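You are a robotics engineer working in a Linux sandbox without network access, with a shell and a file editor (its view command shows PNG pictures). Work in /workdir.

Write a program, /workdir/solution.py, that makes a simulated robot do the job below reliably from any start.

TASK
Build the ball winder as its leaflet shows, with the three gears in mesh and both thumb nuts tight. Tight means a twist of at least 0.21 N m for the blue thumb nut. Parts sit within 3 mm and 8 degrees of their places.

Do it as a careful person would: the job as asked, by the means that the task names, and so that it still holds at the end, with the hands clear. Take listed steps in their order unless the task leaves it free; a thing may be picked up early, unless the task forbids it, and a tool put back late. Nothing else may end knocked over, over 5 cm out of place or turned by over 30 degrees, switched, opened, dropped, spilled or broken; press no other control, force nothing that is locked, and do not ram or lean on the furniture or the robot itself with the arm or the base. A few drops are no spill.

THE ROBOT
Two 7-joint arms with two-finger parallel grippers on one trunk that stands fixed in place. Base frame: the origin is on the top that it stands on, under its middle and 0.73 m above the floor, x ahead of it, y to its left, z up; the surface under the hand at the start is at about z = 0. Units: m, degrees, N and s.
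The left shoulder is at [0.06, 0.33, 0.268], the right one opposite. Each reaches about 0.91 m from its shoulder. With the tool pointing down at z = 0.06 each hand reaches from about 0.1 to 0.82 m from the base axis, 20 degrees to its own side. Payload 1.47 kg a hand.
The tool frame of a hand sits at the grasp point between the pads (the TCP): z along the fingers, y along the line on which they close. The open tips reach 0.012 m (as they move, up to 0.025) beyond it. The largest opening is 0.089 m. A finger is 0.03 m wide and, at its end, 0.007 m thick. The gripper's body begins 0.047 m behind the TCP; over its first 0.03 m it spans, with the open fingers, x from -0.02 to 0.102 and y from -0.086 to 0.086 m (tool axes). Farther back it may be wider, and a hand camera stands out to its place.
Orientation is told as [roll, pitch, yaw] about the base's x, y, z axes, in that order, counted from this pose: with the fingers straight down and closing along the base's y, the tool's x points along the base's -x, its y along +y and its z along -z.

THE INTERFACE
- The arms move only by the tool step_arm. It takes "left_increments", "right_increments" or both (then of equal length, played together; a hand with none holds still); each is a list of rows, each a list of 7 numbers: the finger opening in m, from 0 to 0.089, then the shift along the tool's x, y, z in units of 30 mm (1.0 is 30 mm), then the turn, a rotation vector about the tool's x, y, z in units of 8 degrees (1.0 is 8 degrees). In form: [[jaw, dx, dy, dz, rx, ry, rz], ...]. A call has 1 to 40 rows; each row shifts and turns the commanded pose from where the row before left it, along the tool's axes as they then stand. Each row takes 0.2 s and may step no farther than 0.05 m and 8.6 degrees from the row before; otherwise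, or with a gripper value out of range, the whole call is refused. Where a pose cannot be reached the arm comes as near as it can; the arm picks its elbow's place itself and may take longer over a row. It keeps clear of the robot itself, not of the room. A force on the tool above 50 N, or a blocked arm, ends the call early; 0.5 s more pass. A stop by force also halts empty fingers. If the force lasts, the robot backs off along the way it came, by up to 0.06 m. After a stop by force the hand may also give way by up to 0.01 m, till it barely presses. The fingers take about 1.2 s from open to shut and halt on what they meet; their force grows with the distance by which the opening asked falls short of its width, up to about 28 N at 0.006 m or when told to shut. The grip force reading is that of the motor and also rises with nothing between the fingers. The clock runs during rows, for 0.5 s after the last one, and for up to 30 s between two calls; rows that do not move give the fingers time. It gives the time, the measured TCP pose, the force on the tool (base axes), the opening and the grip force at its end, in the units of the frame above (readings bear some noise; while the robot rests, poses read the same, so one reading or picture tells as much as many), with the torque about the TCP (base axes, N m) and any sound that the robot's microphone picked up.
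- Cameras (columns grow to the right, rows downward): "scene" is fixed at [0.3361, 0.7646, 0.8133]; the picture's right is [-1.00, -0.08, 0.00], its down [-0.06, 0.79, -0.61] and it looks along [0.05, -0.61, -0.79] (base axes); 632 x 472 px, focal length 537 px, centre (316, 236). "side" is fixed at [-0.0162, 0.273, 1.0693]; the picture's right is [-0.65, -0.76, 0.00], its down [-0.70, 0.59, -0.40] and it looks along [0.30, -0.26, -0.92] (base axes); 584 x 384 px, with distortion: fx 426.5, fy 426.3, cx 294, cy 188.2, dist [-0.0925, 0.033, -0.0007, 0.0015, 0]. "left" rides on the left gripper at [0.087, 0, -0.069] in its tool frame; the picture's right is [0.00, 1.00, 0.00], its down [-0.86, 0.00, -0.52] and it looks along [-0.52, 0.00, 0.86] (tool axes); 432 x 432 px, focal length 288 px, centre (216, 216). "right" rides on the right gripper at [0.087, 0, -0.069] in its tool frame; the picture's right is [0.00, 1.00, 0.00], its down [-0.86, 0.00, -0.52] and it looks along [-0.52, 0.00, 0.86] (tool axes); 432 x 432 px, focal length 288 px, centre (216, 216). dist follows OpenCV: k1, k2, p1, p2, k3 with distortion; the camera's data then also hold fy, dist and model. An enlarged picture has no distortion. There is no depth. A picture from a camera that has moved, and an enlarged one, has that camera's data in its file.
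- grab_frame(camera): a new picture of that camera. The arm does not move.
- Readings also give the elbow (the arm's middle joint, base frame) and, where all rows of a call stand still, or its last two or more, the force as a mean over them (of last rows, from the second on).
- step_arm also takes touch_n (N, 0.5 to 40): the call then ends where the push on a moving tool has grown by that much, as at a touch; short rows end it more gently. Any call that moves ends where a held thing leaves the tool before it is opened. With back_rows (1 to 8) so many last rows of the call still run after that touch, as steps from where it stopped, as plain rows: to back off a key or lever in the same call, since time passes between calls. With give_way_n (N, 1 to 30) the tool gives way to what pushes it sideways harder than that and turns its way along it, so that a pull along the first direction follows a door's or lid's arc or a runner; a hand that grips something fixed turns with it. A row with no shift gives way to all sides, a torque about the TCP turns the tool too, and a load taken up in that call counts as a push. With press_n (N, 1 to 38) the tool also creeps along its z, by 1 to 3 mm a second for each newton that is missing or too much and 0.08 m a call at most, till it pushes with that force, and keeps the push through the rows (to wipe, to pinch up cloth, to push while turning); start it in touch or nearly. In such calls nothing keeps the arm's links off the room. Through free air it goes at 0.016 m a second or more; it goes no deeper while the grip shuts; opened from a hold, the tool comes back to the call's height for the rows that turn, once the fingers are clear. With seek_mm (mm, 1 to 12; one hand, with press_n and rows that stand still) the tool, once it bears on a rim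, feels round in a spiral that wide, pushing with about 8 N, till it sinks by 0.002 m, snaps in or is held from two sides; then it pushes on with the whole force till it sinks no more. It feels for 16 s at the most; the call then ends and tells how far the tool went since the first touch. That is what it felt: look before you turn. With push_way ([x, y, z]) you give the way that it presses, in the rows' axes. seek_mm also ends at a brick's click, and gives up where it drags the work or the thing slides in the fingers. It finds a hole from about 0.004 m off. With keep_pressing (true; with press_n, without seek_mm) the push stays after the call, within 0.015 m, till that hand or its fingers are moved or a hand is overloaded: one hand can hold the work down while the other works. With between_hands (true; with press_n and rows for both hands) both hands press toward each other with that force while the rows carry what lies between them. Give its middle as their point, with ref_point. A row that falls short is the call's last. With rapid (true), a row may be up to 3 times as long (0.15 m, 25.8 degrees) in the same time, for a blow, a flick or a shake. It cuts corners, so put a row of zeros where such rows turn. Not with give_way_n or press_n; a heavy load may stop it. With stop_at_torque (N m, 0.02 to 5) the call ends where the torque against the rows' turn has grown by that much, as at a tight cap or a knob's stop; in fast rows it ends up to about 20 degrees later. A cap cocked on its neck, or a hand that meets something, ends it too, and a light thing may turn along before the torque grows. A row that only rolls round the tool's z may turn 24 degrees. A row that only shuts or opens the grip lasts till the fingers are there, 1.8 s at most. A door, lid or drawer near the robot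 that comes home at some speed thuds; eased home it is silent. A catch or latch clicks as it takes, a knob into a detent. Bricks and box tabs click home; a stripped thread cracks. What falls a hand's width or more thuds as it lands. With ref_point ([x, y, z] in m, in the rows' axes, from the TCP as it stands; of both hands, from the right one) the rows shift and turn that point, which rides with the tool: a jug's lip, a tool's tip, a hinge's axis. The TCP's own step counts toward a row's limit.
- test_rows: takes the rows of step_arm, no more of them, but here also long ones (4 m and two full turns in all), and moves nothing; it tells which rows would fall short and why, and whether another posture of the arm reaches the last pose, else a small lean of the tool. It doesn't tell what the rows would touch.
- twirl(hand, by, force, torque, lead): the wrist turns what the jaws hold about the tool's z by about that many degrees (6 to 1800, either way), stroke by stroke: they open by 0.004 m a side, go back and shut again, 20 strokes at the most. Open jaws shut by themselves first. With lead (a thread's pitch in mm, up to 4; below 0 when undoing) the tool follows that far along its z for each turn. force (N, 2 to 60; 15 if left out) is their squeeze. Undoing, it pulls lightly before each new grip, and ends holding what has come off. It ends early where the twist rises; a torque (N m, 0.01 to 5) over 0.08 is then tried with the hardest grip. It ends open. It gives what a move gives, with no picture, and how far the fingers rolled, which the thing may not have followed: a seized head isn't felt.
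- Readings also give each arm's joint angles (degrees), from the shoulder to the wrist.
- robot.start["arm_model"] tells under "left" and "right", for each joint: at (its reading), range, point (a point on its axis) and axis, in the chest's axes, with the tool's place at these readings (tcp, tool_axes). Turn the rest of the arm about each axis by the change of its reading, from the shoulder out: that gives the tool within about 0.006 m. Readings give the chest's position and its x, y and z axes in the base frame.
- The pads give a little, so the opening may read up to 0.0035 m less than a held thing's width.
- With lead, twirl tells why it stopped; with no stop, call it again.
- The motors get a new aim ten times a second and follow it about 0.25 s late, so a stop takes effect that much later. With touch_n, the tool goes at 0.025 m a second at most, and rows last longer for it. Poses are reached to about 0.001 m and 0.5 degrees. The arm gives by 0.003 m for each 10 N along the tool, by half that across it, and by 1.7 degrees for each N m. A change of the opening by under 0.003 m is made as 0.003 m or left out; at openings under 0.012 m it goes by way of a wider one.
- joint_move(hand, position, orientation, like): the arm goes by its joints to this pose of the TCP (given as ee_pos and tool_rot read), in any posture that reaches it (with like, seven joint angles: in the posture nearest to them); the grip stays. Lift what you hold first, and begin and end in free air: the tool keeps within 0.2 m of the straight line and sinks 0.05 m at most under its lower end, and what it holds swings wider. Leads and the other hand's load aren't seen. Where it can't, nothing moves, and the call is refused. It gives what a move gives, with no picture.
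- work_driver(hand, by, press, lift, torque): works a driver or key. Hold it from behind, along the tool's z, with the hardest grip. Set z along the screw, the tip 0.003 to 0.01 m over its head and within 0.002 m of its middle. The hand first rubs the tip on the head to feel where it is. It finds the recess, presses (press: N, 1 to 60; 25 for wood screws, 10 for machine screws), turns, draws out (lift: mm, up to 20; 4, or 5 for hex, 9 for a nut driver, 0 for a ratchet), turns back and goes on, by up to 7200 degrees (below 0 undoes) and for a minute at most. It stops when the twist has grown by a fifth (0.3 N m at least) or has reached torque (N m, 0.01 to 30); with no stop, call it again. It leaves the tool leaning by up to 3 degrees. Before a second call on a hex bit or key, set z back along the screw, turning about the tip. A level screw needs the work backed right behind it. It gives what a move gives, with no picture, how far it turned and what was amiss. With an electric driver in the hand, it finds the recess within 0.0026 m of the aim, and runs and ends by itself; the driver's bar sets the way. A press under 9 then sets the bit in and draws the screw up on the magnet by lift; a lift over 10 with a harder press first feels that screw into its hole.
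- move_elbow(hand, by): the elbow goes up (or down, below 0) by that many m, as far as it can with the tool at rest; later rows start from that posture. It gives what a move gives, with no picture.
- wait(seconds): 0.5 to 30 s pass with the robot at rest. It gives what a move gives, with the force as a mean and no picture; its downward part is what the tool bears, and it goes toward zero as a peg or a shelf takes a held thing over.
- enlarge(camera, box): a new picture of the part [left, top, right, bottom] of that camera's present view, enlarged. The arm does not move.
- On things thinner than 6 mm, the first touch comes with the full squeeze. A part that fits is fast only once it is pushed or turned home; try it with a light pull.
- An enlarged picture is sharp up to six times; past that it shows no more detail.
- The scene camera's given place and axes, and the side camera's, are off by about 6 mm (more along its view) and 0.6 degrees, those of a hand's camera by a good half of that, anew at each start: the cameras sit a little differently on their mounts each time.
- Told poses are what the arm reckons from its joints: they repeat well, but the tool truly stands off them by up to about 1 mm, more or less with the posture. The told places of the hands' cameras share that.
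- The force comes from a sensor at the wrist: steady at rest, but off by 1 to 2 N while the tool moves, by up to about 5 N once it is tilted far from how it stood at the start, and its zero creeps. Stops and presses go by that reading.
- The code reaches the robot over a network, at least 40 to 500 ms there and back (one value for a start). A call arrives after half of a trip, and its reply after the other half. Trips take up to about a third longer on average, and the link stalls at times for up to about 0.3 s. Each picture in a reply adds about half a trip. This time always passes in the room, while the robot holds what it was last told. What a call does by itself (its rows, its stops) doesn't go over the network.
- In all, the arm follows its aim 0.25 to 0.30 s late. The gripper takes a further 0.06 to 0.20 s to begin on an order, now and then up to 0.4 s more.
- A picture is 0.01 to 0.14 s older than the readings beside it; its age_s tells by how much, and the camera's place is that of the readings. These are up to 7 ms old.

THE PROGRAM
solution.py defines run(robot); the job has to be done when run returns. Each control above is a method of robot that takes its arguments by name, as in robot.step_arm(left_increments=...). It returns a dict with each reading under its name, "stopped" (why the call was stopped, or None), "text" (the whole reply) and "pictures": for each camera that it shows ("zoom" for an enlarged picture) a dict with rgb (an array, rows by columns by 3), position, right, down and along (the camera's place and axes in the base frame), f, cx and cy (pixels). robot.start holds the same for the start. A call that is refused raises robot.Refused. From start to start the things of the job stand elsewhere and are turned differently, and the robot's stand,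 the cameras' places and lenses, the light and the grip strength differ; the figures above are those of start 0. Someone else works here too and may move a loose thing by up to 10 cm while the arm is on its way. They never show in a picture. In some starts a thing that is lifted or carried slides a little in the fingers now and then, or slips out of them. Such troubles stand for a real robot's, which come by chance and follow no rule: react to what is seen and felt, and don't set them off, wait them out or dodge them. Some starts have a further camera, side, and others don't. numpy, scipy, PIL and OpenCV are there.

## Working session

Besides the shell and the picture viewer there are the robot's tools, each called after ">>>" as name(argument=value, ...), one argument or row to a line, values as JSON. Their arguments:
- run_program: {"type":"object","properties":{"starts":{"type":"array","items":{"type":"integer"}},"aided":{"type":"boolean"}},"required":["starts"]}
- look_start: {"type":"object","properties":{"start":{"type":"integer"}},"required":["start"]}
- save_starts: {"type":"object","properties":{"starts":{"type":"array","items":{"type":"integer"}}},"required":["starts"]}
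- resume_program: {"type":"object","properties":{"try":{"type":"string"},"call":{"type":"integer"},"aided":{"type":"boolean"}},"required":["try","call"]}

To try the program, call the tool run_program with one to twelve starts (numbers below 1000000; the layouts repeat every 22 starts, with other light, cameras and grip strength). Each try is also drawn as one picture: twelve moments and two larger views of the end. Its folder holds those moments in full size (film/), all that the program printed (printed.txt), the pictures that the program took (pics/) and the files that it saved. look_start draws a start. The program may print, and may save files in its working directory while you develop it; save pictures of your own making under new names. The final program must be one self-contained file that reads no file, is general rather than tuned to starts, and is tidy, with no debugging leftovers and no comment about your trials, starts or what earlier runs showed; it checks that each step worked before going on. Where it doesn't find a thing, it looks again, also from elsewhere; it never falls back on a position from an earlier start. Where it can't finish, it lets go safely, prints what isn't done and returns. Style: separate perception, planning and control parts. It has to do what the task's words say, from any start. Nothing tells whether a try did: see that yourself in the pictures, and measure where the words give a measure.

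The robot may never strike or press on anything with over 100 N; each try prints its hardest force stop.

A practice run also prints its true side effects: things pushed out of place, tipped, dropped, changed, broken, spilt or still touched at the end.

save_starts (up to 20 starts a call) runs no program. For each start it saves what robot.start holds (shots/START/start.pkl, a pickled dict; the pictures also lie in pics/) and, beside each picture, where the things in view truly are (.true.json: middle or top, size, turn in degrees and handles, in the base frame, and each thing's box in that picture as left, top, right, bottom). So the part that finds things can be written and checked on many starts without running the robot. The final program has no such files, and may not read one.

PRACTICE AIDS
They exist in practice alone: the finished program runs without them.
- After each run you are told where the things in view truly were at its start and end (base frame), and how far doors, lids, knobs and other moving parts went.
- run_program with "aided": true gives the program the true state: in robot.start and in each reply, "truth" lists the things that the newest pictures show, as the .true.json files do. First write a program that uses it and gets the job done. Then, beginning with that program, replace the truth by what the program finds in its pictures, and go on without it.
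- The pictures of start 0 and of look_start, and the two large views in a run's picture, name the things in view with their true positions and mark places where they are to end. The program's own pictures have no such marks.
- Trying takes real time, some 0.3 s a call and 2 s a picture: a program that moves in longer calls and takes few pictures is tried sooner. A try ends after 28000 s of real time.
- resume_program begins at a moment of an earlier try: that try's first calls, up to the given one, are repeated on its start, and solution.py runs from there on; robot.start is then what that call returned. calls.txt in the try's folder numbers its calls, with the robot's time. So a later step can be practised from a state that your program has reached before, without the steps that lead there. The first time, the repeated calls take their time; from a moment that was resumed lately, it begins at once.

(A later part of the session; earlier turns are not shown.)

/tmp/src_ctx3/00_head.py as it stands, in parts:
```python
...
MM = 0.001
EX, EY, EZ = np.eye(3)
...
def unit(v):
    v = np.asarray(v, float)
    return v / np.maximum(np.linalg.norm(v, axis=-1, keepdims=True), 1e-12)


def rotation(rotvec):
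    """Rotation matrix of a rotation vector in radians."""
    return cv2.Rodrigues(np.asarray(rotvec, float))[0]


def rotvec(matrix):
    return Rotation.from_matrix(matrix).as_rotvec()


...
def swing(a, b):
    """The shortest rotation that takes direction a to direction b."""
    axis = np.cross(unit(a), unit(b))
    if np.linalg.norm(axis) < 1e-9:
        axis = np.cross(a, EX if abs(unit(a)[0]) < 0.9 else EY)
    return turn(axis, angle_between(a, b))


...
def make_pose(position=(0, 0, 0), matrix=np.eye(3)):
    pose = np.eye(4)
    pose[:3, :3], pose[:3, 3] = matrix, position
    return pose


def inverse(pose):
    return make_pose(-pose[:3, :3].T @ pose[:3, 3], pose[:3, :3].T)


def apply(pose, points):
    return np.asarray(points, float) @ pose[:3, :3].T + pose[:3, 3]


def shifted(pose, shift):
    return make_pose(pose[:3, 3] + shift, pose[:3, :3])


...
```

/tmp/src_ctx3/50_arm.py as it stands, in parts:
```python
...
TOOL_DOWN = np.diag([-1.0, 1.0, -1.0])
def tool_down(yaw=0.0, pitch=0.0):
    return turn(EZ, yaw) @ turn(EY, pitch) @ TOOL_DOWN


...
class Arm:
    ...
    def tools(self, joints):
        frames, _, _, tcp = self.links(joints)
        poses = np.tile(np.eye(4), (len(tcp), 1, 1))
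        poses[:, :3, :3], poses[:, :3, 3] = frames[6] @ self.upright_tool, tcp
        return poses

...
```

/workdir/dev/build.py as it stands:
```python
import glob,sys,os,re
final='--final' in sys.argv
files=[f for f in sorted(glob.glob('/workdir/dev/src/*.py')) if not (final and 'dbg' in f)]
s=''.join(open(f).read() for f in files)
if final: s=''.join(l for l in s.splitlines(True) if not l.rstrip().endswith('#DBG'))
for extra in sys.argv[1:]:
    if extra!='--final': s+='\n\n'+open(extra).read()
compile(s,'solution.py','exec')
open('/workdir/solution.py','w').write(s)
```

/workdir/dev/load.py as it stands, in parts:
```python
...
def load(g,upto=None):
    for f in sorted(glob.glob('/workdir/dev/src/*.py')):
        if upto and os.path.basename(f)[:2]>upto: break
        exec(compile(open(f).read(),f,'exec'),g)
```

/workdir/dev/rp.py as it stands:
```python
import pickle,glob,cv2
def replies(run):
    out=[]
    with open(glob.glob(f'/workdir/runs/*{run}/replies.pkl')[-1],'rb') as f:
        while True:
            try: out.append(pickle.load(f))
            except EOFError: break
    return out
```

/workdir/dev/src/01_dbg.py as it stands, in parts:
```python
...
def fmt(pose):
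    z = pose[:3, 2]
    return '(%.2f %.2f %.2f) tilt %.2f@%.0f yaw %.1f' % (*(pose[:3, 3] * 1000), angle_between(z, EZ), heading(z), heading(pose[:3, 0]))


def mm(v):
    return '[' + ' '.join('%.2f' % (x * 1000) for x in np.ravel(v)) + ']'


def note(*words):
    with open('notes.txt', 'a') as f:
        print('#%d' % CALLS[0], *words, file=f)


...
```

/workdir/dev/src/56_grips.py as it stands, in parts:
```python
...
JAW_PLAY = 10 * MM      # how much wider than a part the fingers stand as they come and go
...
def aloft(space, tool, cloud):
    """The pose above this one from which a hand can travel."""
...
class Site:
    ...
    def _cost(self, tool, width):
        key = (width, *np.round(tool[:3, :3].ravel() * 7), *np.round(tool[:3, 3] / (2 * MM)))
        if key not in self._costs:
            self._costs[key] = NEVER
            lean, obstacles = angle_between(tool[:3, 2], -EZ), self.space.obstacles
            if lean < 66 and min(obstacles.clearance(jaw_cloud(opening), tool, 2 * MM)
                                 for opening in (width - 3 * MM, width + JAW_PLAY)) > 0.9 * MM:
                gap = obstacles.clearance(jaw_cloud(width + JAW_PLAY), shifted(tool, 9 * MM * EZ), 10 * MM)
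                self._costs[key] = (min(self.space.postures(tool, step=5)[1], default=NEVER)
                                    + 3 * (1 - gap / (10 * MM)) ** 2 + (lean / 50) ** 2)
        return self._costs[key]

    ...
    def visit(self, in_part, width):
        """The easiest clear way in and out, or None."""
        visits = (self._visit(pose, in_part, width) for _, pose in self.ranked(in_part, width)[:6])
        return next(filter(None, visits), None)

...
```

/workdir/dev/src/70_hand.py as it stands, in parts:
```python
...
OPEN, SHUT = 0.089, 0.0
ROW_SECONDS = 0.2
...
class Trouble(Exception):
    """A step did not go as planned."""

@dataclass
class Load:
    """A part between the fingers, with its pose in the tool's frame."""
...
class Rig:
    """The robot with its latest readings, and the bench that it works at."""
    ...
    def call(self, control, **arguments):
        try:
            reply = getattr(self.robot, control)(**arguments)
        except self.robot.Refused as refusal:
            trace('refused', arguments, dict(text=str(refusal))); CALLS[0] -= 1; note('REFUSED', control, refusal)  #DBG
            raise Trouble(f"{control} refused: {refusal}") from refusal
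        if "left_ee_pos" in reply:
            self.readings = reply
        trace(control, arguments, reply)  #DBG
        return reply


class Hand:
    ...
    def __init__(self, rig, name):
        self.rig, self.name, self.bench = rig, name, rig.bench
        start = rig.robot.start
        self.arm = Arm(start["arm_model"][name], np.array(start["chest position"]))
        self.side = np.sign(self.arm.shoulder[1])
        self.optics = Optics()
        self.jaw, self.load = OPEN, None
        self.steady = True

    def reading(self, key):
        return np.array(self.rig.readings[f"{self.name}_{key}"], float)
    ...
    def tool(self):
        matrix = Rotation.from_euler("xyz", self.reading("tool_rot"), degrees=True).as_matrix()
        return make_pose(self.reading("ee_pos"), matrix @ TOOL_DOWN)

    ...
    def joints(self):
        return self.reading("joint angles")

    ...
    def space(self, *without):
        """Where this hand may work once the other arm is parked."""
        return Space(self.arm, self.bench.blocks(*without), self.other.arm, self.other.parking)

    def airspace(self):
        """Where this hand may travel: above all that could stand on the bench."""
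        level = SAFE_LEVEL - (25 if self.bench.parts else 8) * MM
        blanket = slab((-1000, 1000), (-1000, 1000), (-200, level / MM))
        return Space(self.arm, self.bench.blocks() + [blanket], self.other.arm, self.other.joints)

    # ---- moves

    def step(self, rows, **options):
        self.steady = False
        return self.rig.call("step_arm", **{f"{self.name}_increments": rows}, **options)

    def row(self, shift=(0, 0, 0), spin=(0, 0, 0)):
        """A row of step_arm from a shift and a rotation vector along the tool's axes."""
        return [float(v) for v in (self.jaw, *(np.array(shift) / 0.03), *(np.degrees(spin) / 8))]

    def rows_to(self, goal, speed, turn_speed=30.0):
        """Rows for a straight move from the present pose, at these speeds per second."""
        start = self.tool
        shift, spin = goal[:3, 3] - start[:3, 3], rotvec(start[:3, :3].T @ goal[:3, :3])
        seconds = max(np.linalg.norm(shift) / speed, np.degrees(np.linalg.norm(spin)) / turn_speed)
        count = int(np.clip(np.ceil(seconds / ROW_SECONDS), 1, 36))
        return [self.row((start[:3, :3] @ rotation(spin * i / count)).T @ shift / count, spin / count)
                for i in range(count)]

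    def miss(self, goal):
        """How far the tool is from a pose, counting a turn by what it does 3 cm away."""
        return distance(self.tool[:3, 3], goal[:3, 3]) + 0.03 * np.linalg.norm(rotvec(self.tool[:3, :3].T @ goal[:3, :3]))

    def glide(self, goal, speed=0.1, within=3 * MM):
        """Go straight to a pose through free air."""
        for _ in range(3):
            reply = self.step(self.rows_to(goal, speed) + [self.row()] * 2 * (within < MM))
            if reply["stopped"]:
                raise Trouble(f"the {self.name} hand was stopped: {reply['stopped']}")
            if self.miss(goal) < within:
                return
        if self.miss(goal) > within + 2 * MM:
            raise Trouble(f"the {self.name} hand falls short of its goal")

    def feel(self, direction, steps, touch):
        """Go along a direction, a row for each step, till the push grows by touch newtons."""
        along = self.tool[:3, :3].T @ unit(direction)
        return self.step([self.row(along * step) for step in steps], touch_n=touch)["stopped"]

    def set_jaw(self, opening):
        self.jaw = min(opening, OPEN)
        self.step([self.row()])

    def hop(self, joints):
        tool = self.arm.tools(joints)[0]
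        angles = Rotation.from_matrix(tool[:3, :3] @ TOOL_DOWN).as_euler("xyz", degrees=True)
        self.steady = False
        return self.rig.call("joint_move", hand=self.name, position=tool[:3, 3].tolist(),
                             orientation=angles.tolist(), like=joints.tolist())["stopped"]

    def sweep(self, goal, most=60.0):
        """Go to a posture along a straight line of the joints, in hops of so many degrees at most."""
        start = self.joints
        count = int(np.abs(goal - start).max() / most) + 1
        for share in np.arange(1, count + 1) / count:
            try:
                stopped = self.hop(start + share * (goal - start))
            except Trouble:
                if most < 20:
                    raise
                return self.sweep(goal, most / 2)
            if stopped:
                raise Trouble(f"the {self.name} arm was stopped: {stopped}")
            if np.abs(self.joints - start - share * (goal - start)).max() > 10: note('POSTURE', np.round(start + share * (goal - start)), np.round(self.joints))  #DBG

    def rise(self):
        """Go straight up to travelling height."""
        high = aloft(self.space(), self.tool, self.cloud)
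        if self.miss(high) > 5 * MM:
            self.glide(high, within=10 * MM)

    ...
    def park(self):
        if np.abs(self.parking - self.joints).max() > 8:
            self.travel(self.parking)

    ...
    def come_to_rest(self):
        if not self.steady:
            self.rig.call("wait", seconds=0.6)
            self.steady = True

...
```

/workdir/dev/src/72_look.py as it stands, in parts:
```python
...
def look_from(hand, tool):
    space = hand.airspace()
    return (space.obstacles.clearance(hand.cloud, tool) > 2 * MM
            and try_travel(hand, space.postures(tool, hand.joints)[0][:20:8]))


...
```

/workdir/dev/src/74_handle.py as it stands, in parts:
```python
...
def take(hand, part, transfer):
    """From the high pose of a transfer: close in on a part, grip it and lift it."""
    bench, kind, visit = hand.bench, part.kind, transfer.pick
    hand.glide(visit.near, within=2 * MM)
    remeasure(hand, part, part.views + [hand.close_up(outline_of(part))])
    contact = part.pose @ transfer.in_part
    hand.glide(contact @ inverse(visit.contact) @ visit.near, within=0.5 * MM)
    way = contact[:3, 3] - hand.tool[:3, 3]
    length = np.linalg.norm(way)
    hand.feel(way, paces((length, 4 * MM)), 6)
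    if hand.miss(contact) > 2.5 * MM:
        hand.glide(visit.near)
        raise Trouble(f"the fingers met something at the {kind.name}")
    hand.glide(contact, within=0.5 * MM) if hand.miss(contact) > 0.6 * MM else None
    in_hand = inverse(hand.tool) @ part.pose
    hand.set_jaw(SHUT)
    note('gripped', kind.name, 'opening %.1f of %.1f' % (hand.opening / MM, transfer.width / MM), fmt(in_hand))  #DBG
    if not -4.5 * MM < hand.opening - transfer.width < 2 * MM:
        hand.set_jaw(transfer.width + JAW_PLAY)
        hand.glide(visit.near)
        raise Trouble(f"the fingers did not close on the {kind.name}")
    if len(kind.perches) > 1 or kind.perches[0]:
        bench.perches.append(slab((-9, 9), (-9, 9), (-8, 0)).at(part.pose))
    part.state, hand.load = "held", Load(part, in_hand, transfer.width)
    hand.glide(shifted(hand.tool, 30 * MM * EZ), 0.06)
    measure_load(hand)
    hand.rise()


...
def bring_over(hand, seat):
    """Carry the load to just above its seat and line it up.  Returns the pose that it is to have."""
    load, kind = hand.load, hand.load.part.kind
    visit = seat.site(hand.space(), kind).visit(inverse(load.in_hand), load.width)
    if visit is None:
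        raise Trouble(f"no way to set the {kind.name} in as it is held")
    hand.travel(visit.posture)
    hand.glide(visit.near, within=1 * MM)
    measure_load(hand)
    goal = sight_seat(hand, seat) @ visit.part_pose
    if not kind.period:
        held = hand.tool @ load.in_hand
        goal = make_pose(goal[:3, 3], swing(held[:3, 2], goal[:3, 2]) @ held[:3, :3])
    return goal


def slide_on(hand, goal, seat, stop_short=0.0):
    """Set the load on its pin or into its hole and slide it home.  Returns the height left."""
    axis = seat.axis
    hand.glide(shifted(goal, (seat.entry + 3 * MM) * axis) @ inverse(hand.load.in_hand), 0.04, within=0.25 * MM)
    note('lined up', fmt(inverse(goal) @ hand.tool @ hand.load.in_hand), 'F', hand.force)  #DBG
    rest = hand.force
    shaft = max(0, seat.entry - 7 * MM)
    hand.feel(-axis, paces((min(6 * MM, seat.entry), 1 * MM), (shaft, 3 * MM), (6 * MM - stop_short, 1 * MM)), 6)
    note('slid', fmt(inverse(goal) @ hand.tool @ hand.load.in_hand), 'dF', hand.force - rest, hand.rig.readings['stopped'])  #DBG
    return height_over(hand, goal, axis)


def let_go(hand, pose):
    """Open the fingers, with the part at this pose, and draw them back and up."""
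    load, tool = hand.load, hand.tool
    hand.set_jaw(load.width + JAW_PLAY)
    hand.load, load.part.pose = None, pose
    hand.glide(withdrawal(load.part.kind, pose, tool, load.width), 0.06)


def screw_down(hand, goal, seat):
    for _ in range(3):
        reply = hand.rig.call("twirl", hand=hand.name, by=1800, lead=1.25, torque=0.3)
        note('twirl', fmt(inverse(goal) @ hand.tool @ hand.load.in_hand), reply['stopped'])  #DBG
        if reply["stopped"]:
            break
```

```bash
cd /workdir/dev; cat > x_m.py <<'E'
def run(robot):
    rig=Rig(robot); h=rig.hands['left']
    for a in rig.hands.values(): a.park()
    T=make_pose([0.355,0.04,0.2],tool_down(-60))
    look_from(h,T); rig.call('wait',seconds=1.0)
    cmd=h.tool.copy()
    def rep(l):
        note(l,'err',mm(h.tool[:3,3]-cmd[:3,3]),np.round(np.degrees(rotvec(h.tool[:3,:3]@cmd[:3,:3].T)),2),h.joints)
    def mv(d,n,still=0,**o):
        d=np.array(d)*MM; cmd[:3,3]+=d
        h.step([h.row(cmd[:3,:3].T@d/n)]*n+[h.row()]*still,**o); rep('%s n%d s%d %s'%(d/MM,n,still,o))
    mv([0,0,0],1)
    for k in range(2):
        mv([0,0,-30],3); mv([0,0,0],3); mv([0,0,0],5)
    for n in (1,4):
        for d in ([0.3,0,0],[0.3,0,0],[0.3,0,0],[-0.3,0,0],[-0.3,0,0],[1,0,0],[-1,0,0],[0,1,0],[0,-1,0],[0,0,-1],[0,0,-1],[0,0,1],[0,0,-3],[0,0,-3]):
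            mv(d,n,2)
        rig.call('wait',seconds=2.0); rep('wait')
    for k in range(4):
        mv([0,0,20],2)
        mv([0.5,0,-10],5); mv([0,0,-5],5,touch_n=6); mv([0,0,-5],5,touch_n=6)
E
python3 build.py x_m.py
```

```text
(no output)
```

>>> run_program(
  starts=[1],
)

```text
start 1: the program ran to its end; ended at 94 s after 61 calls; force stops 0; side effects: none; picture: runs/013_start1/film.png
truly, at the start (base frame, m): flanged brass bush middle [0.208, 0.275, 0.024], turned 111.0 degrees; flanged brass bush middle [0.458, 0.159, 0.024], turned -129.0 degrees; flanged brass bush middle [0.171, 0.331, 0.019], turned 80.0 degrees; large crank gear middle [0.35, 0.26, 0.035], turned -90.0 degrees; white idler gear middle [0.443, 0.409, 0.022], turned -134.0 degrees; black spool gear middle [0.303, 0.433, 0.02], turned 96.0 degrees; steel axle washer middle [0.225, 0.08, 0.019], turned -90.0 degrees; steel axle washer middle [0.225, 0.02, 0.019], turned -90.0 degrees; crank grip middle [0.532, 0.338, 0.037], turned 111.0 degrees; slanted spool head middle [0.23, -0.423, 0.064], turned 152.0 degrees; spool disc middle [0.469, -0.273, 0.019], turned 93.0 degrees; winding spool middle [0.286, -0.23, 0.048], turned 104.0 degrees; wire yarn guide middle [0.335, -0.39, 0.08], turned -90.0 degrees; green tension post middle [0.466, -0.145, 0.035], turned 121.0 degrees; green tension post middle [0.472, -0.188, 0.035], turned -126.0 degrees; blue thumb nut middle [0.338, -0.188, 0.02], turned -62.0 degrees
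truly, at the end (base frame, m): flanged brass bush middle [0.208, 0.275, 0.024], turned 111.0 degrees; flanged brass bush middle [0.458, 0.159, 0.024], turned -129.0 degrees; flanged brass bush middle [0.171, 0.331, 0.019], turned 80.0 degrees; large crank gear middle [0.35, 0.26, 0.035], turned -90.0 degrees; white idler gear middle [0.443, 0.409, 0.022], turned -134.0 degrees; black spool gear middle [0.303, 0.433, 0.02], turned 96.0 degrees; steel axle washer middle [0.225, 0.08, 0.019], turned -90.0 degrees; steel axle washer middle [0.225, 0.02, 0.019], turned -90.0 degrees; crank grip middle [0.532, 0.338, 0.037], turned 111.0 degrees; slanted spool head middle [0.23, -0.423, 0.064], turned 152.0 degrees; spool disc middle [0.469, -0.273, 0.019], turned 93.0 degrees; winding spool middle [0.286, -0.23, 0.048], turned 104.0 degrees; wire yarn guide middle [0.335, -0.39, 0.08], turned -90.0 degrees; green tension post middle [0.466, -0.145, 0.035], turned 121.0 degrees; green tension post middle [0.472, -0.188, 0.035], turned -126.0 degrees; blue thumb nut middle [0.338, -0.188, 0.02], turned -62.0 degrees
```

```bash
cd /workdir/runs; cat 013_start1/notes.txt
```

```text
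#9 [0. 0. 0.] n1 s0 {} err [0.00 0.00 0.00] [0. 0. 0.] [-12.4 -14.9  54.  130.8  14.   59.1 153.4]
#10 [  0.   0. -30.] n3 s0 {} err [-0.30 -0.10 1.10] [-0.05  0.09  0.1 ] [-13.4 -11.4  56.4 133.6  11.8  53.6 155.5]
#11 [0. 0. 0.] n3 s0 {} err [-0.30 0.00 1.20] [ 0.  -0.   0.1] [-13.4 -11.5  56.3 133.6  11.9  53.6 155.4]
#12 [0. 0. 0.] n5 s0 {} err [-0.30 0.00 1.20] [ 0.  -0.   0.1] [-13.4 -11.5  56.3 133.6  11.9  53.6 155.4]
#13 [  0.   0. -30.] n3 s0 {} err [-0.50 0.10 0.60] [0.04 0.14 0.1 ] [-14.8  -6.6  58.9 136.2   7.6  47.7 158.9]
#14 [0. 0. 0.] n3 s0 {} err [-0.40 0.00 0.90] [0. 0. 0.] [-14.8  -6.7  58.8 136.2   7.7  47.7 158.8]
#15 [0. 0. 0.] n5 s0 {} err [-0.40 0.00 0.90] [0. 0. 0.] [-14.8  -6.7  58.8 136.2   7.7  47.7 158.8]
#16 [0.3 0.  0. ] n1 s2 {} err [-0.70 0.00 0.90] [0. 0. 0.] [-14.8  -6.7  58.8 136.2   7.7  47.7 158.8]
#17 [0.3 0.  0. ] n1 s2 {} err [-0.00 0.40 0.80] [0. 0. 0.] [-14.9  -6.5  58.8 136.1   7.5  47.7 158.9]
#18 [0.3 0.  0. ] n1 s2 {} err [-0.30 0.50 0.70] [ 0.  -0.   0.1] [-14.9  -6.5  58.8 136.1   7.5  47.7 158.9]
#19 [-0.3  0.   0. ] n1 s2 {} err [-0.00 0.50 0.70] [ 0.  -0.   0.1] [-14.9  -6.5  58.8 136.1   7.5  47.7 158.9]
#20 [-0.3  0.   0. ] n1 s2 {} err [0.30 0.50 0.70] [0. 0. 0.] [-14.9  -6.5  58.8 136.1   7.5  47.7 158.9]
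#21 [1. 0. 0.] n1 s2 {} err [-0.70 0.40 0.70] [ 0.  -0.   0.1] [-14.9  -6.5  58.8 136.1   7.5  47.7 158.9]
#22 [-1.  0.  0.] n1 s2 {} err [0.30 0.50 0.70] [ 0.  -0.   0.1] [-14.9  -6.5  58.8 136.1   7.5  47.7 158.9]
#23 [0. 1. 0.] n1 s2 {} err [0.10 0.30 0.50] [ 0.  -0.   0.1] [-14.8  -6.7  58.7 136.3   7.8  47.7 158.6]
#24 [ 0. -1.  0.] n1 s2 {} err [0.30 0.30 0.70] [0. 0. 0.] [-14.9  -6.5  58.8 136.1   7.5  47.7 158.9]
#25 [ 0.  0. -1.] n1 s2 {} err [-0.40 0.20 0.50] [0. 0. 0.] [-14.9  -6.3  58.9 136.3   7.3  47.4 159.1]
#26 [ 0.  0. -1.] n1 s2 {} err [-0.30 0.40 0.50] [0. 0. 0.] [-14.9  -6.1  59.  136.4   7.1  47.2 159.2]
#27 [0. 0. 1.] n1 s2 {} err [-0.20 0.20 0.40] [0. 0. 0.] [-14.9  -6.3  58.9 136.3   7.3  47.4 159.1]
#28 [ 0.  0. -3.] n1 s2 {} err [-0.20 0.00 0.20] [0. 0. 0.] [-15.   -5.6  59.2 136.5   6.6  46.8 159.6]
#29 [ 0.  0. -3.] n1 s2 {} err [-0.00 -0.10 0.50] [0. 0. 0.] [-15.1  -5.1  59.4 136.7   6.   46.3 160.1]
#30 wait err [0.10 -0.10 0.60] [0. 0. 0.] [-15.1  -5.1  59.3 136.7   6.   46.3 160.1]
#31 [0.3 0.  0. ] n4 s2 {} err [-0.20 -0.10 0.60] [0. 0. 0.] [-15.1  -5.1  59.3 136.7   6.   46.3 160.1]
#32 [0.3 0.  0. ] n4 s2 {} err [0.20 0.10 0.60] [0. 0. 0.] [-15.2  -4.9  59.3 136.6   5.8  46.3 160.1]
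#33 [0.3 0.  0. ] n4 s2 {} err [-0.20 1.30 0.50] [0. 0. 0.] [-15.2  -5.2  59.2 136.7   6.1  46.3 159.8]
#34 [-0.3  0.   0. ] n4 s2 {} err [0.10 1.30 0.50] [0. 0. 0.] [-15.2  -5.2  59.2 136.7   6.1  46.3 159.8]
#35 [-0.3  0.   0. ] n4 s2 {} err [0.40 1.30 0.50] [0. 0. 0.] [-15.2  -5.2  59.2 136.7   6.1  46.3 159.8]
#36 [1. 0. 0.] n4 s2 {} err [-0.50 0.10 0.50] [0. 0. 0.] [-15.2  -4.9  59.3 136.6   5.8  46.3 160.2]
#37 [-1.  0.  0.] n4 s2 {} err [0.50 0.10 0.50] [0. 0. 0.] [-15.2  -4.9  59.3 136.6   5.8  46.3 160.2]
#38 [0. 1. 0.] n4 s2 {} err [0.40 0.10 0.50] [0. 0. 0.] [-15.2  -5.2  59.2 136.7   6.1  46.3 159.8]
#39 [ 0. -1.  0.] n4 s2 {} err [0.40 1.10 0.50] [0. 0. 0.] [-15.2  -5.2  59.2 136.7   6.1  46.3 159.8]
#40 [ 0.  0. -1.] n4 s2 {} err [0.50 0.00 0.40] [0. 0. 0.] [-15.3  -4.7  59.4 136.6   5.5  46.  160.3]
#41 [ 0.  0. -1.] n4 s2 {} err [0.40 0.10 0.20] [0. 0. 0.] [-15.3  -4.4  59.5 136.7   5.3  45.9 160.5]
#42 [0. 0. 1.] n4 s2 {} err [0.50 0.20 0.30] [0. 0. 0.] [-15.2  -4.7  59.4 136.7   5.5  46.  160.3]
#43 [ 0.  0. -3.] n4 s2 {} err [0.50 0.10 1.20] [0. 0. 0.] [-15.3  -4.3  59.5 136.8   5.1  45.6 160.7]
#44 [ 0.  0. -3.] n4 s2 {} err [0.70 0.20 1.00] [0. 0. 0.] [-15.4  -3.6  59.7 137.    4.3  45.  161.3]
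#45 wait err [0.70 0.20 1.00] [0. 0. 0.] [-15.4  -3.6  59.7 137.    4.3  45.  161.3]
#46 [ 0.  0. 20.] n2 s0 {} err [0.20 0.70 1.30] [-0.09 -0.05  0.  ] [-14.3  -7.8  58.  135.7   8.7  48.9 157.8]
#47 [  0.5   0.  -10. ] n5 s0 {} err [-0.10 -0.40 1.20] [-0.05  0.09  0.  ] [-14.9  -5.5  59.  136.2   6.4  47.  159.7]
#48 [ 0.  0. -5.] n5 s0 {'touch_n': 6} err [-0.10 0.50 1.00] [ 0.  -0.   0.1] [-15.1  -4.6  59.2 136.7   5.4  46.  160.4]
#49 [ 0.  0. -5.] n5 s0 {'touch_n': 6} err [0.20 0.10 1.40] [0. 0. 0.] [-15.3  -3.5  59.5 137.    4.3  45.1 161.3]
#50 [ 0.  0. 20.] n2 s0 {} err [-0.00 0.10 0.60] [-0.09 -0.05  0.  ] [-14.3  -7.4  58.  135.6   8.3  48.7 158.2]
#51 [  0.5   0.  -10. ] n5 s0 {} err [-0.30 0.50 1.20] [-0.05  0.09  0.  ] [-14.8  -5.5  58.7 136.3   6.5  47.  159.6]
#52 [ 0.  0. -5.] n5 s0 {'touch_n': 6} err [0.20 0.20 0.80] [ 0.  -0.   0.1] [-15.   -4.4  59.1 136.6   5.2  46.  160.6]
#53 [ 0.  0. -5.] n5 s0 {'touch_n': 6} err [0.50 -0.20 0.80] [0. 0. 0.] [-15.2  -3.2  59.4 136.9   3.8  45.  161.6]
#54 [ 0.  0. 20.] n2 s0 {} err [0.40 -0.20 1.00] [-0.09 -0.05  0.  ] [-14.2  -7.2  57.9 135.5   8.1  48.7 158.3]
#55 [  0.5   0.  -10. ] n5 s0 {} err [0.20 -0.10 0.90] [0. 0. 0.] [-14.7  -5.2  58.6 136.1   6.   46.9 159.8]
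#56 [ 0.  0. -5.] n5 s0 {'touch_n': 6} err [0.40 0.00 1.00] [ 0.  -0.   0.1] [-14.9  -4.1  58.9 136.4   4.9  46.  160.7]
#57 [ 0.  0. -5.] n5 s0 {'touch_n': 6} err [0.70 -0.10 1.20] [0. 0. 0.] [-15.   -3.1  59.2 136.8   3.7  45.1 161.6]
#58 [ 0.  0. 20.] n2 s0 {} err [0.60 -0.50 1.10] [-0.17 -0.1   0.  ] [-14.1  -7.2  57.8 135.5   8.1  48.6 158.2]
#59 [  0.5   0.  -10. ] n5 s0 {} err [1.00 -0.60 0.60] [-0.17 -0.1   0.  ] [-14.6  -4.9  58.6 136.1   5.7  46.6 160. ]
#60 [ 0.  0. -5.] n5 s0 {'touch_n': 6} err [0.60 -0.30 0.70] [-0.17 -0.1   0.  ] [-14.7  -4.1  58.8 136.5   4.8  45.7 160.7]
#61 [ 0.  0. -5.] n5 s0 {'touch_n': 6} err [1.10 -0.40 1.20] [-0.12 -0.19 -0.  ] [-14.9  -3.   59.  136.8   3.6  44.8 161.6]
```

```bash
cd /workdir/runs; sed -n '7,14p;47,62p' 013_start1/trace.txt | cut -c1-110; cd ../dev; python3 - <<'E'
from rp import *
R=replies('013_start1');print(R[7][1]);print(R[48][2]['text'])
E
```

```text
#6 11.3 joint_move right 0 {} [300.30 -380.30 380.20] [-0.2, 9.6, -0.1] F [-0.1, -0.1, -0.1] M [0.02, 0.0, -0.
#7 13.2 joint_move left 0 {} [354.80 39.50 199.50] [0.0, 0.3, -59.9] F [0.2, 0.2, -0.2] M [-0.03, 0.03, 0.0] j
#8 14.8 wait left 0 {'seconds': 1.0} [355.10 39.70 199.60] [0.0, 0.2, -59.9] F [0.3, 0.2, 0.0] M [-0.02, 0.04,
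#9 15.6 step_arm left 1 {} [355.10 39.70 199.60] [0.0, 0.2, -59.9] F [0.2, 0.1, -0.2] M [-0.01, 0.02, 0.0] jaw
#10 16.8 step_arm left 3 {} [354.80 39.60 170.70] [-0.1, 0.2, -59.8] F [-0.2, 0.0, 0.2] M [0.0, -0.02, 0.01] j
#11 17.9 step_arm left 3 {} [354.80 39.70 170.80] [0.0, 0.2, -59.8] F [-0.3, 0.0, 0.2] M [0.0, -0.05, 0.01] ja
#12 19.6 step_arm left 5 {} [354.80 39.70 170.80] [0.0, 0.2, -59.8] F [0.0, 0.0, 0.0] M [0.0, 0.01, 0.01] jaw 
#13 20.8 step_arm left 3 {} [354.60 39.80 140.20] [-0.1, 0.3, -59.8] F [0.0, 0.0, -0.3] M [0.0, 0.0, 0.01] jaw
#46 71.6 step_arm left 2 {} [355.90 40.40 146.90] [0.0, 0.1, -59.9] F [0.0, 0.0, -0.3] M [-0.01, 0.01, 0.0] ja
#47 73.2 step_arm left 5 {} [356.10 39.30 136.80] [-0.1, 0.2, -59.9] F [0.0, 0.3, 0.0] M [-0.04, 0.0, 0.0] jaw
#48 74.8 step_arm left 5 {'touch_n': 6} [356.10 40.20 131.60] [0.0, 0.2, -59.8] F [0.2, 0.2, 0.0] M [-0.03, 0.
#49 76.4 step_arm left 5 {'touch_n': 6} [356.40 39.80 127.00] [0.0, 0.2, -59.9] F [0.1, 0.1, 0.1] M [-0.02, 0.
#50 77.4 step_arm left 2 {} [356.20 39.80 146.20] [0.0, 0.1, -59.9] F [-0.1, 0.3, 0.0] M [-0.05, -0.02, -0.01]
#51 79.0 step_arm left 5 {} [356.40 40.20 136.80] [-0.1, 0.2, -59.9] F [0.1, 0.2, 0.0] M [-0.04, 0.01, 0.0] ja
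#52 80.6 step_arm left 5 {'touch_n': 6} [356.90 39.90 131.40] [0.0, 0.2, -59.8] F [0.0, 0.2, 0.0] M [-0.03, 0.
#53 82.2 step_arm left 5 {'touch_n': 6} [357.20 39.50 126.40] [0.0, 0.2, -59.9] F [0.3, 0.1, -0.2] M [-0.02, 0
#54 83.2 step_arm left 2 {} [357.10 39.50 146.60] [0.0, 0.1, -59.9] F [-0.1, 0.1, -0.2] M [-0.03, -0.02, 0.0] 
#55 84.8 step_arm left 5 {} [357.40 39.60 136.50] [0.0, 0.2, -59.9] F [-0.2, 0.4, 0.2] M [-0.07, -0.04, 0.0] j
#56 86.4 step_arm left 5 {'touch_n': 6} [357.60 39.70 131.60] [0.0, 0.2, -59.8] F [0.0, 0.2, 0.2] M [-0.03, 0.
#57 88.0 step_arm left 5 {'touch_n': 6} [357.90 39.60 126.80] [0.0, 0.2, -59.9] F [-0.1, 0.2, -0.1] M [-0.03, 
#58 89.0 step_arm left 2 {} [357.80 39.20 146.70] [0.0, 0.0, -59.9] F [0.1, 0.1, 0.0] M [-0.03, 0.01, 0.0] jaw
#59 90.5 step_arm left 5 {} [358.70 39.10 136.20] [0.0, 0.0, -59.9] F [-0.2, 0.2, -0.1] M [-0.04, -0.03, 0.01]
#60 92.2 step_arm left 5 {'touch_n': 6} [358.30 39.40 131.30] [0.0, 0.0, -59.9] F [0.1, 0.1, 0.2] M [-0.02, 0.
#61 93.7 step_arm left 5 {'touch_n': 6} [358.80 39.30 126.80] [0.1, 0.0, -59.9] F [0.2, 0.3, -0.1] M [-0.05, 0
{'hand': 'left', 'position': [0.3549824512693388, 0.039979450371885064, 0.19999413749644787], 'orientation': [2.5444437451708134e-14, 0.0, -59.99999999999994], 'like': [-12.409169885857978, -15.215399862937232, 53.88406065145409, 130.93365950189738, 14.323455103497992, 58.97898818021031, 153.0]}
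pening: 0.0888
left_grip_force: 0.1
left_joint angles: [-15.1, -4.6, 59.2, 136.7, 5.4, 46.0, 160.4]
left_elbow: [0.0749, 0.2871, 0.5619]
right_ee_pos: [0.2997, -0.3805, 0.3799]
right_tool_rot: [-0.2, 9.9, -0.1]
right_contact_force: [0.0, -0.3, -0.2]
right_moment: [0.04, 0.01, -0.01]
right_opening: 0.0888
right_grip_force: 0.1
right_joint angles: [-44.6, -39.2, 21.4, 121.4, 8.7, 104.4, 152.9]
right_elbow: [-0.0309, -0.2129, 0.5259]
left joints allow a turn about the tool's z of: [330.0, -50.0]
chest position: [-0.0001, 0.0, 0.2681]
chest axes: [[1.0, 0.0, 0.0], [0.0, 1.0, 0.0], [0.0, 0.0, 1.0]]
```

```bash
cd /workdir/dev; python3 - <<'E'
p='src/70_hand.py'; s=open(p).read()
a=s.index("    # ---- moves"); b=s.index("    def sweep(")
s=s[:a]+'''    # ---- moves

    def move(self, control, aim, **arguments):
        """Call a control that moves this hand toward an aim.  Returns why it was stopped, if it was."""
        stopped = self.rig.call(control, **arguments)["stopped"]
        self.steady = False
        self.aim = self.tool if stopped or aim is None else aim
        if self.load and self.jaw == SHUT and self.opening < self.load.width - 6 * MM:
            part, self.load = self.load.part, None
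            raise Dropped(part, apply(self.tool, [0, 0, 0.02]))
        return stopped

    def step(self, poses, **options):
        """One row of step_arm to each of the poses."""
        rows = []
        for before, after in zip([self.aim, *poses], poses):
            change = inverse(before) @ after
            rows.append([float(v) for v in (self.jaw, *change[:3, 3] / 0.03, *np.degrees(rotvec(change[:3, :3])) / 8)])
        return self.move("step_arm", poses[-1], **{f"{self.name}_increments": rows}, **options)

    def line_to(self, goal, speed, turn_speed=30.0):
        """A pose for each row of a straight move, at these speeds per second."""
        shift, spin = (goal - self.aim)[:3, 3], rotvec(goal[:3, :3] @ self.aim[:3, :3].T)
        seconds = max(np.linalg.norm(shift) / speed, np.degrees(np.linalg.norm(spin)) / turn_speed)
        count = int(np.clip(np.ceil(seconds / ROW_SECONDS), 1, 40))
        return [make_pose(self.aim[:3, 3] + share * shift, rotation(share * spin) @ self.aim[:3, :3])
                for share in np.arange(1, count + 1) / count]

    def miss(self, goal):
        """How far the tool is from a pose, counting a turn by what it does 3 cm away."""
        change = inverse(self.tool) @ goal
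        return float(np.linalg.norm(change[:3, 3]) + 0.03 * np.linalg.norm(rotvec(change[:3, :3])))

    def glide(self, goal, speed=0.1, within=1.8 * MM):
        """Go straight to a pose through free air."""
        for _ in range(2):
            stopped = self.step(self.line_to(goal, speed))
            if stopped:
                raise Trouble(f"the {self.name} hand was stopped: {stopped}")
            if self.miss(goal) > within:
                self.come_to_rest()
            if self.miss(goal) <= within:
                return
            note('MISS', mm((self.tool - goal)[:3, 3]))  #DBG
            self.aim = self.tool
        if self.miss(goal) > within + 2 * MM:
            raise Trouble(f"the {self.name} hand falls short of its goal")

    def feel(self, direction, steps, touch):
        """Go along a direction, a row for each step, till the push grows by touch newtons."""
        return self.step([shifted(self.aim, way * unit(direction)) for way in np.cumsum(steps)], touch_n=touch)

    def set_jaw(self, opening):
        self.jaw = min(opening, OPEN)
        self.step([self.aim])

    def hop(self, joints):
        tool = self.arm.tools(joints)[0]
        angles = Rotation.from_matrix(tool[:3, :3] @ TOOL_DOWN).as_euler("xyz", degrees=True)
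        return self.move("joint_move", tool, hand=self.name, position=tool[:3, 3].tolist(),
                         orientation=angles.tolist(), like=joints.tolist())

'''+s[b:]
s=s.replace('''            except Trouble:
                if most < 20:''','''            except Refusal:
                if most < 20:''')
s=s.replace('''raise Trouble(f"{control} refused''','''raise Refusal(f"{control} refused''')
s=s.replace('''@dataclass
class Load:''','''class Refusal(Trouble):
    """The robot would not carry out a call."""


class Dropped(Trouble):
    """A part left the fingers."""

    def __init__(self, part, place):
        super().__init__(f"the {part.kind.name} slipped from the fingers")
        self.part, self.place = part, place


@dataclass
class Load:''')
s=s.replace('''        self.steady = True

    def reading''','''        self.aim, self.steady = self.tool, True     # the commanded pose, and whether the arm has come to rest

    def reading''')
s=s.replace("high = aloft(self.space(), self.tool, self.cloud)","high = aloft(self.space(), self.aim, self.cloud)")
open(p,'w').write(s)

p='src/74_handle.py'; s=open(p).read()
s=s.replace("hand.glide(visit.near, within=2 * MM)","hand.glide(visit.near)")
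s=s.replace('''    hand.glide(contact @ inverse(visit.contact) @ visit.near, within=0.5 * MM)
    way = contact[:3, 3] - hand.tool[:3, 3]
''','''    hand.glide(contact @ inverse(visit.contact) @ visit.near)
    way = (contact - hand.aim)[:3, 3]
''')
s=s.replace('''    hand.glide(contact, within=0.5 * MM) if hand.miss(contact) > 0.6 * MM else None
''','')
s=s.replace('''    in_hand = inverse(hand.tool) @ part.pose
    hand.set_jaw(SHUT)
''','''    hand.set_jaw(SHUT)
    in_hand = inverse(hand.tool) @ part.pose
''')
s=s.replace("hand.glide(shifted(hand.tool, 30 * MM * EZ), 0.06)","hand.glide(shifted(hand.aim, 30 * MM * EZ), 0.06)")
s=s.replace("hand.glide(visit.near, within=1 * MM)","hand.glide(visit.near)")
s=s.replace(", 0.04, within=0.25 * MM)",", 0.04)")
s=s.replace("load, tool = hand.load, hand.tool","load, tool = hand.load, hand.aim")
s=s.replace("visit(inverse(load.in_hand), load.width)","visit(inverse(centred(kind, load.in_hand)), load.width)")
s=s.replace('''        reply = hand.rig.call("twirl", hand=hand.name, by=1800, lead=1.25, torque=0.3)
        note('twirl', fmt(inverse(goal) @ hand.tool @ hand.load.in_hand), reply['stopped'])  #DBG
        if reply["stopped"]:
''','''        hand.jaw = hand.load.width + 8 * MM
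        stopped = hand.move("twirl", None, hand=hand.name, by=1800, lead=1.25, torque=0.3)
        note('twirl', fmt(inverse(goal) @ hand.tool @ hand.load.in_hand), stopped)  #DBG
        if stopped:
''')
open(p,'w').write(s)
p='src/56_grips.py'; s=open(p).read()
s=s.replace("for opening in (width - 3 * MM, width + JAW_PLAY)) > 0.9 * MM:","for opening in (width - MM, width + JAW_PLAY)) > 0.9 * MM:")
s=s.replace('''@dataclass
class Grip:''','''def centred(kind, in_hand):
    """A part's pose in the tool's frame, with its axis put midway between the pads."""
    axis = in_hand[:3, 2]
    return make_pose(in_hand[:3, 3] * [1, 0, 1], swing(axis, axis * [1, 0, 1]) @ in_hand[:3, :3])


@dataclass
class Grip:''').replace("def centred(kind, in_hand)","def centred(in_hand)")
open(p,'w').write(s)
p='src/74_handle.py'; s=open(p).read()
s=s.replace("centred(kind, load.in_hand)","centred(load.in_hand)")
open(p,'w').write(s)
E
python3 build.py
```

```text
(no output)
```

>>> run_program(
  starts=[0,3,4],
)

```text
start 0: the program ran to its end; ended at 297 s after 216 calls; force stops 0; side effects: none; picture: runs/014_start0/film.png
truly, at the start (base frame, m): flanged brass bush middle [0.232, 0.357, 0.024], turned -105.0 degrees; flanged brass bush middle [0.431, 0.221, 0.024], turned -127.0 degrees; flanged brass bush middle [0.17, -0.012, 0.015], turned -179.0 degrees; large crank gear middle [0.336, 0.287, 0.035], turned 174.0 degrees; white idler gear middle [0.419, 0.481, 0.019], turned -95.0 degrees; black spool gear middle [0.502, 0.204, 0.023], turned 38.0 degrees; steel axle washer middle [0.225, 0.13, 0.019], turned -90.0 degrees; steel axle washer middle [0.225, 0.07, 0.019], turned -90.0 degrees; crank grip middle [0.474, 0.398, 0.037], turned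 -114.0 degrees; slanted spool head middle [0.193, -0.27, 0.064], turned 132.0 degrees; spool disc middle [0.485, -0.096, 0.019], turned 123.0 degrees; winding spool middle [0.265, -0.374, 0.048], turned 123.0 degrees; wire yarn guide middle [0.335, -0.34, 0.08], turned -90.0 degrees; green tension post middle [0.175, 0.099, 0.026], turned 56.0 degrees; green tension post middle [0.428, -0.244, 0.035], turned 66.0 degrees; blue thumb nut middle [0.504, 0.051, 0.02], turned 95.0 degrees
truly, at the end (base frame, m): flanged brass bush middle [0.232, 0.357, 0.024], turned -105.0 degrees; flanged brass bush middle [0.355, -0.026, 0.044], turned 69.0 degrees; flanged brass bush middle [0.355, 0.027, 0.044], turned -148.0 degrees; large crank gear middle [0.336, 0.287, 0.035], turned 174.0 degrees; white idler gear middle [0.419, 0.481, 0.019], turned -95.0 degrees; black spool gear middle [0.502, 0.204, 0.023], turned 38.0 degrees; steel axle washer middle [0.225, 0.13, 0.019], turned -90.0 degrees; steel axle washer middle [0.225, 0.07, 0.019], turned -90.0 degrees; crank grip middle [0.474, 0.398, 0.037], turned -114.0 degrees; slanted spool head middle [0.193, -0.27, 0.064], turned 132.0 degrees; spool disc middle [0.485, -0.096, 0.019], turned 123.0 degrees; winding spool middle [0.265, -0.374, 0.048], turned 123.0 degrees; wire yarn guide middle [0.335, -0.34, 0.08], turned -90.0 degrees; green tension post middle [0.175, 0.099, 0.026], turned 56.0 degrees; green tension post middle [0.428, -0.244, 0.035], turned 66.0 degrees; blue thumb nut middle [0.504, 0.051, 0.02], turned 95.0 degrees
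Not done: bush on the crank axle: the left hand falls short of its goal

start 3: the program ran to its end; ended at 443 s after 303 calls; force stops 0; side effects: winder pinion is still touched; picture: runs/014_start3/film.png
truly, at the start (base frame, m): flanged brass bush middle [0.305, 0.416, 0.024], turned -30.0 degrees; flanged brass bush middle [0.241, 0.343, 0.024], turned -70.0 degrees; flanged brass bush middle [0.477, 0.076, 0.024], turned -70.0 degrees; large crank gear middle [0.275, 0.227, 0.035], turned 171.0 degrees; white idler gear middle [0.439, 0.172, 0.022], turned -143.0 degrees; black spool gear middle [0.496, 0.385, 0.023], turned 120.0 degrees; steel axle washer middle [0.175, 0.08, 0.019], turned -90.0 degrees; steel axle washer middle [0.175, 0.02, 0.019], turned -90.0 degrees; crank grip middle [0.508, 0.236, 0.037], turned 73.0 degrees; slanted spool head middle [0.411, -0.16, 0.064], turned 90.0 degrees; spool disc middle [0.199, -0.454, 0.017], turned -29.0 degrees; winding spool middle [0.351, -0.426, 0.048], turned 88.0 degrees; wire yarn guide middle [0.285, -0.39, 0.08], turned -90.0 degrees; green tension post middle [0.333, -0.284, 0.035], turned 83.0 degrees; green tension post middle [0.231, -0.216, 0.035], turned 173.0 degrees; blue thumb nut middle [0.125, 0.027, 0.014], turned -25.0 degrees
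truly, at the end (base frame, m): flanged brass bush middle [0.305, -0.023, 0.044], turned 119.0 degrees; flanged brass bush middle [0.305, 0.062, 0.044], turned 110.0 degrees; flanged brass bush middle [0.305, -0.076, 0.044], turned 150.0 degrees; large crank gear middle [0.306, 0.062, 0.059], turned -90.0 degrees; white idler gear middle [0.305, -0.023, 0.046], turned -141.0 degrees; black spool gear middle [0.306, -0.076, 0.061], turned 179.0 degrees; steel axle washer middle [0.175, 0.08, 0.019], turned -90.0 degrees; steel axle washer middle [0.175, 0.02, 0.019], turned -90.0 degrees; crank grip middle [0.508, 0.236, 0.037], turned 73.0 degrees; slanted spool head middle [0.411, -0.16, 0.064], turned 90.0 degrees; spool disc middle [0.199, -0.454, 0.017], turned -29.0 degrees; winding spool middle [0.351, -0.426, 0.048], turned 88.0 degrees; wire yarn guide middle [0.285, -0.39, 0.08], turned -90.0 degrees; green tension post middle [0.333, -0.284, 0.035], turned 83.0 degrees; green tension post middle [0.231, -0.216, 0.035], turned 173.0 degrees; blue thumb nut middle [0.124, 0.027, 0.014], turned -24.0 degrees
Not done: spool gear: the spool gear stopped 13.6 mm short

start 4: the program ran to its end; ended at 207 s after 144 calls; force stops 0; side effects: none; picture: runs/014_start4/film.png
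truly, at the start (base frame, m): flanged brass bush middle [0.187, 0.22, 0.024], turned 124.0 degrees; flanged brass bush middle [0.17, 0.114, 0.015], turned -179.0 degrees; flanged brass bush middle [0.423, 0.116, 0.024], turned 153.0 degrees; large crank gear middle [0.366, 0.354, 0.035], turned 178.0 degrees; white idler gear middle [0.487, 0.196, 0.022], turned 87.0 degrees; black spool gear middle [0.226, 0.297, 0.023], turned 18.0 degrees; steel axle washer middle [0.225, 0.03, 0.019], turned -90.0 degrees; steel axle washer middle [0.225, -0.03, 0.019], turned -90.0 degrees; crank grip middle [0.529, 0.299, 0.037], turned 86.0 degrees; slanted spool head middle [0.535, -0.367, 0.064], turned 145.0 degrees; spool disc middle [0.302, -0.319, 0.019], turned -145.0 degrees; winding spool middle [0.484, -0.302, 0.048], turned -110.0 degrees; wire yarn guide middle [0.335, -0.44, 0.08], turned -90.0 degrees; green tension post middle [0.501, -0.192, 0.035], turned -16.0 degrees; green tension post middle [0.173, -0.42, 0.026], turned 171.0 degrees; blue thumb nut middle [0.174, -0.135, 0.014], turned -18.0 degrees
truly, at the end (base frame, m): flanged brass bush middle [0.187, 0.22, 0.024], turned 124.0 degrees; flanged brass bush middle [0.17, 0.114, 0.015], turned -179.0 degrees; flanged brass bush middle [0.423, 0.116, 0.024], turned 148.0 degrees; large crank gear middle [0.366, 0.354, 0.035], turned 178.0 degrees; white idler gear middle [0.487, 0.196, 0.022], turned 87.0 degrees; black spool gear middle [0.226, 0.297, 0.023], turned 18.0 degrees; steel axle washer middle [0.225, 0.03, 0.019], turned -90.0 degrees; steel axle washer middle [0.225, -0.03, 0.019], turned -90.0 degrees; crank grip middle [0.529, 0.299, 0.037], turned 86.0 degrees; slanted spool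 head middle [0.535, -0.367, 0.064], turned 145.0 degrees; spool disc middle [0.302, -0.319, 0.019], turned -145.0 degrees; winding spool middle [0.484, -0.302, 0.048], turned -110.0 degrees; wire yarn guide middle [0.335, -0.44, 0.08], turned -90.0 degrees; green tension post middle [0.501, -0.192, 0.035], turned -16.0 degrees; green tension post middle [0.173, -0.42, 0.026], turned 171.0 degrees; blue thumb nut middle [0.174, -0.135, 0.014], turned -18.0 degrees
Not done: bush on the spool axle: the brass bush slipped from the fingers
```

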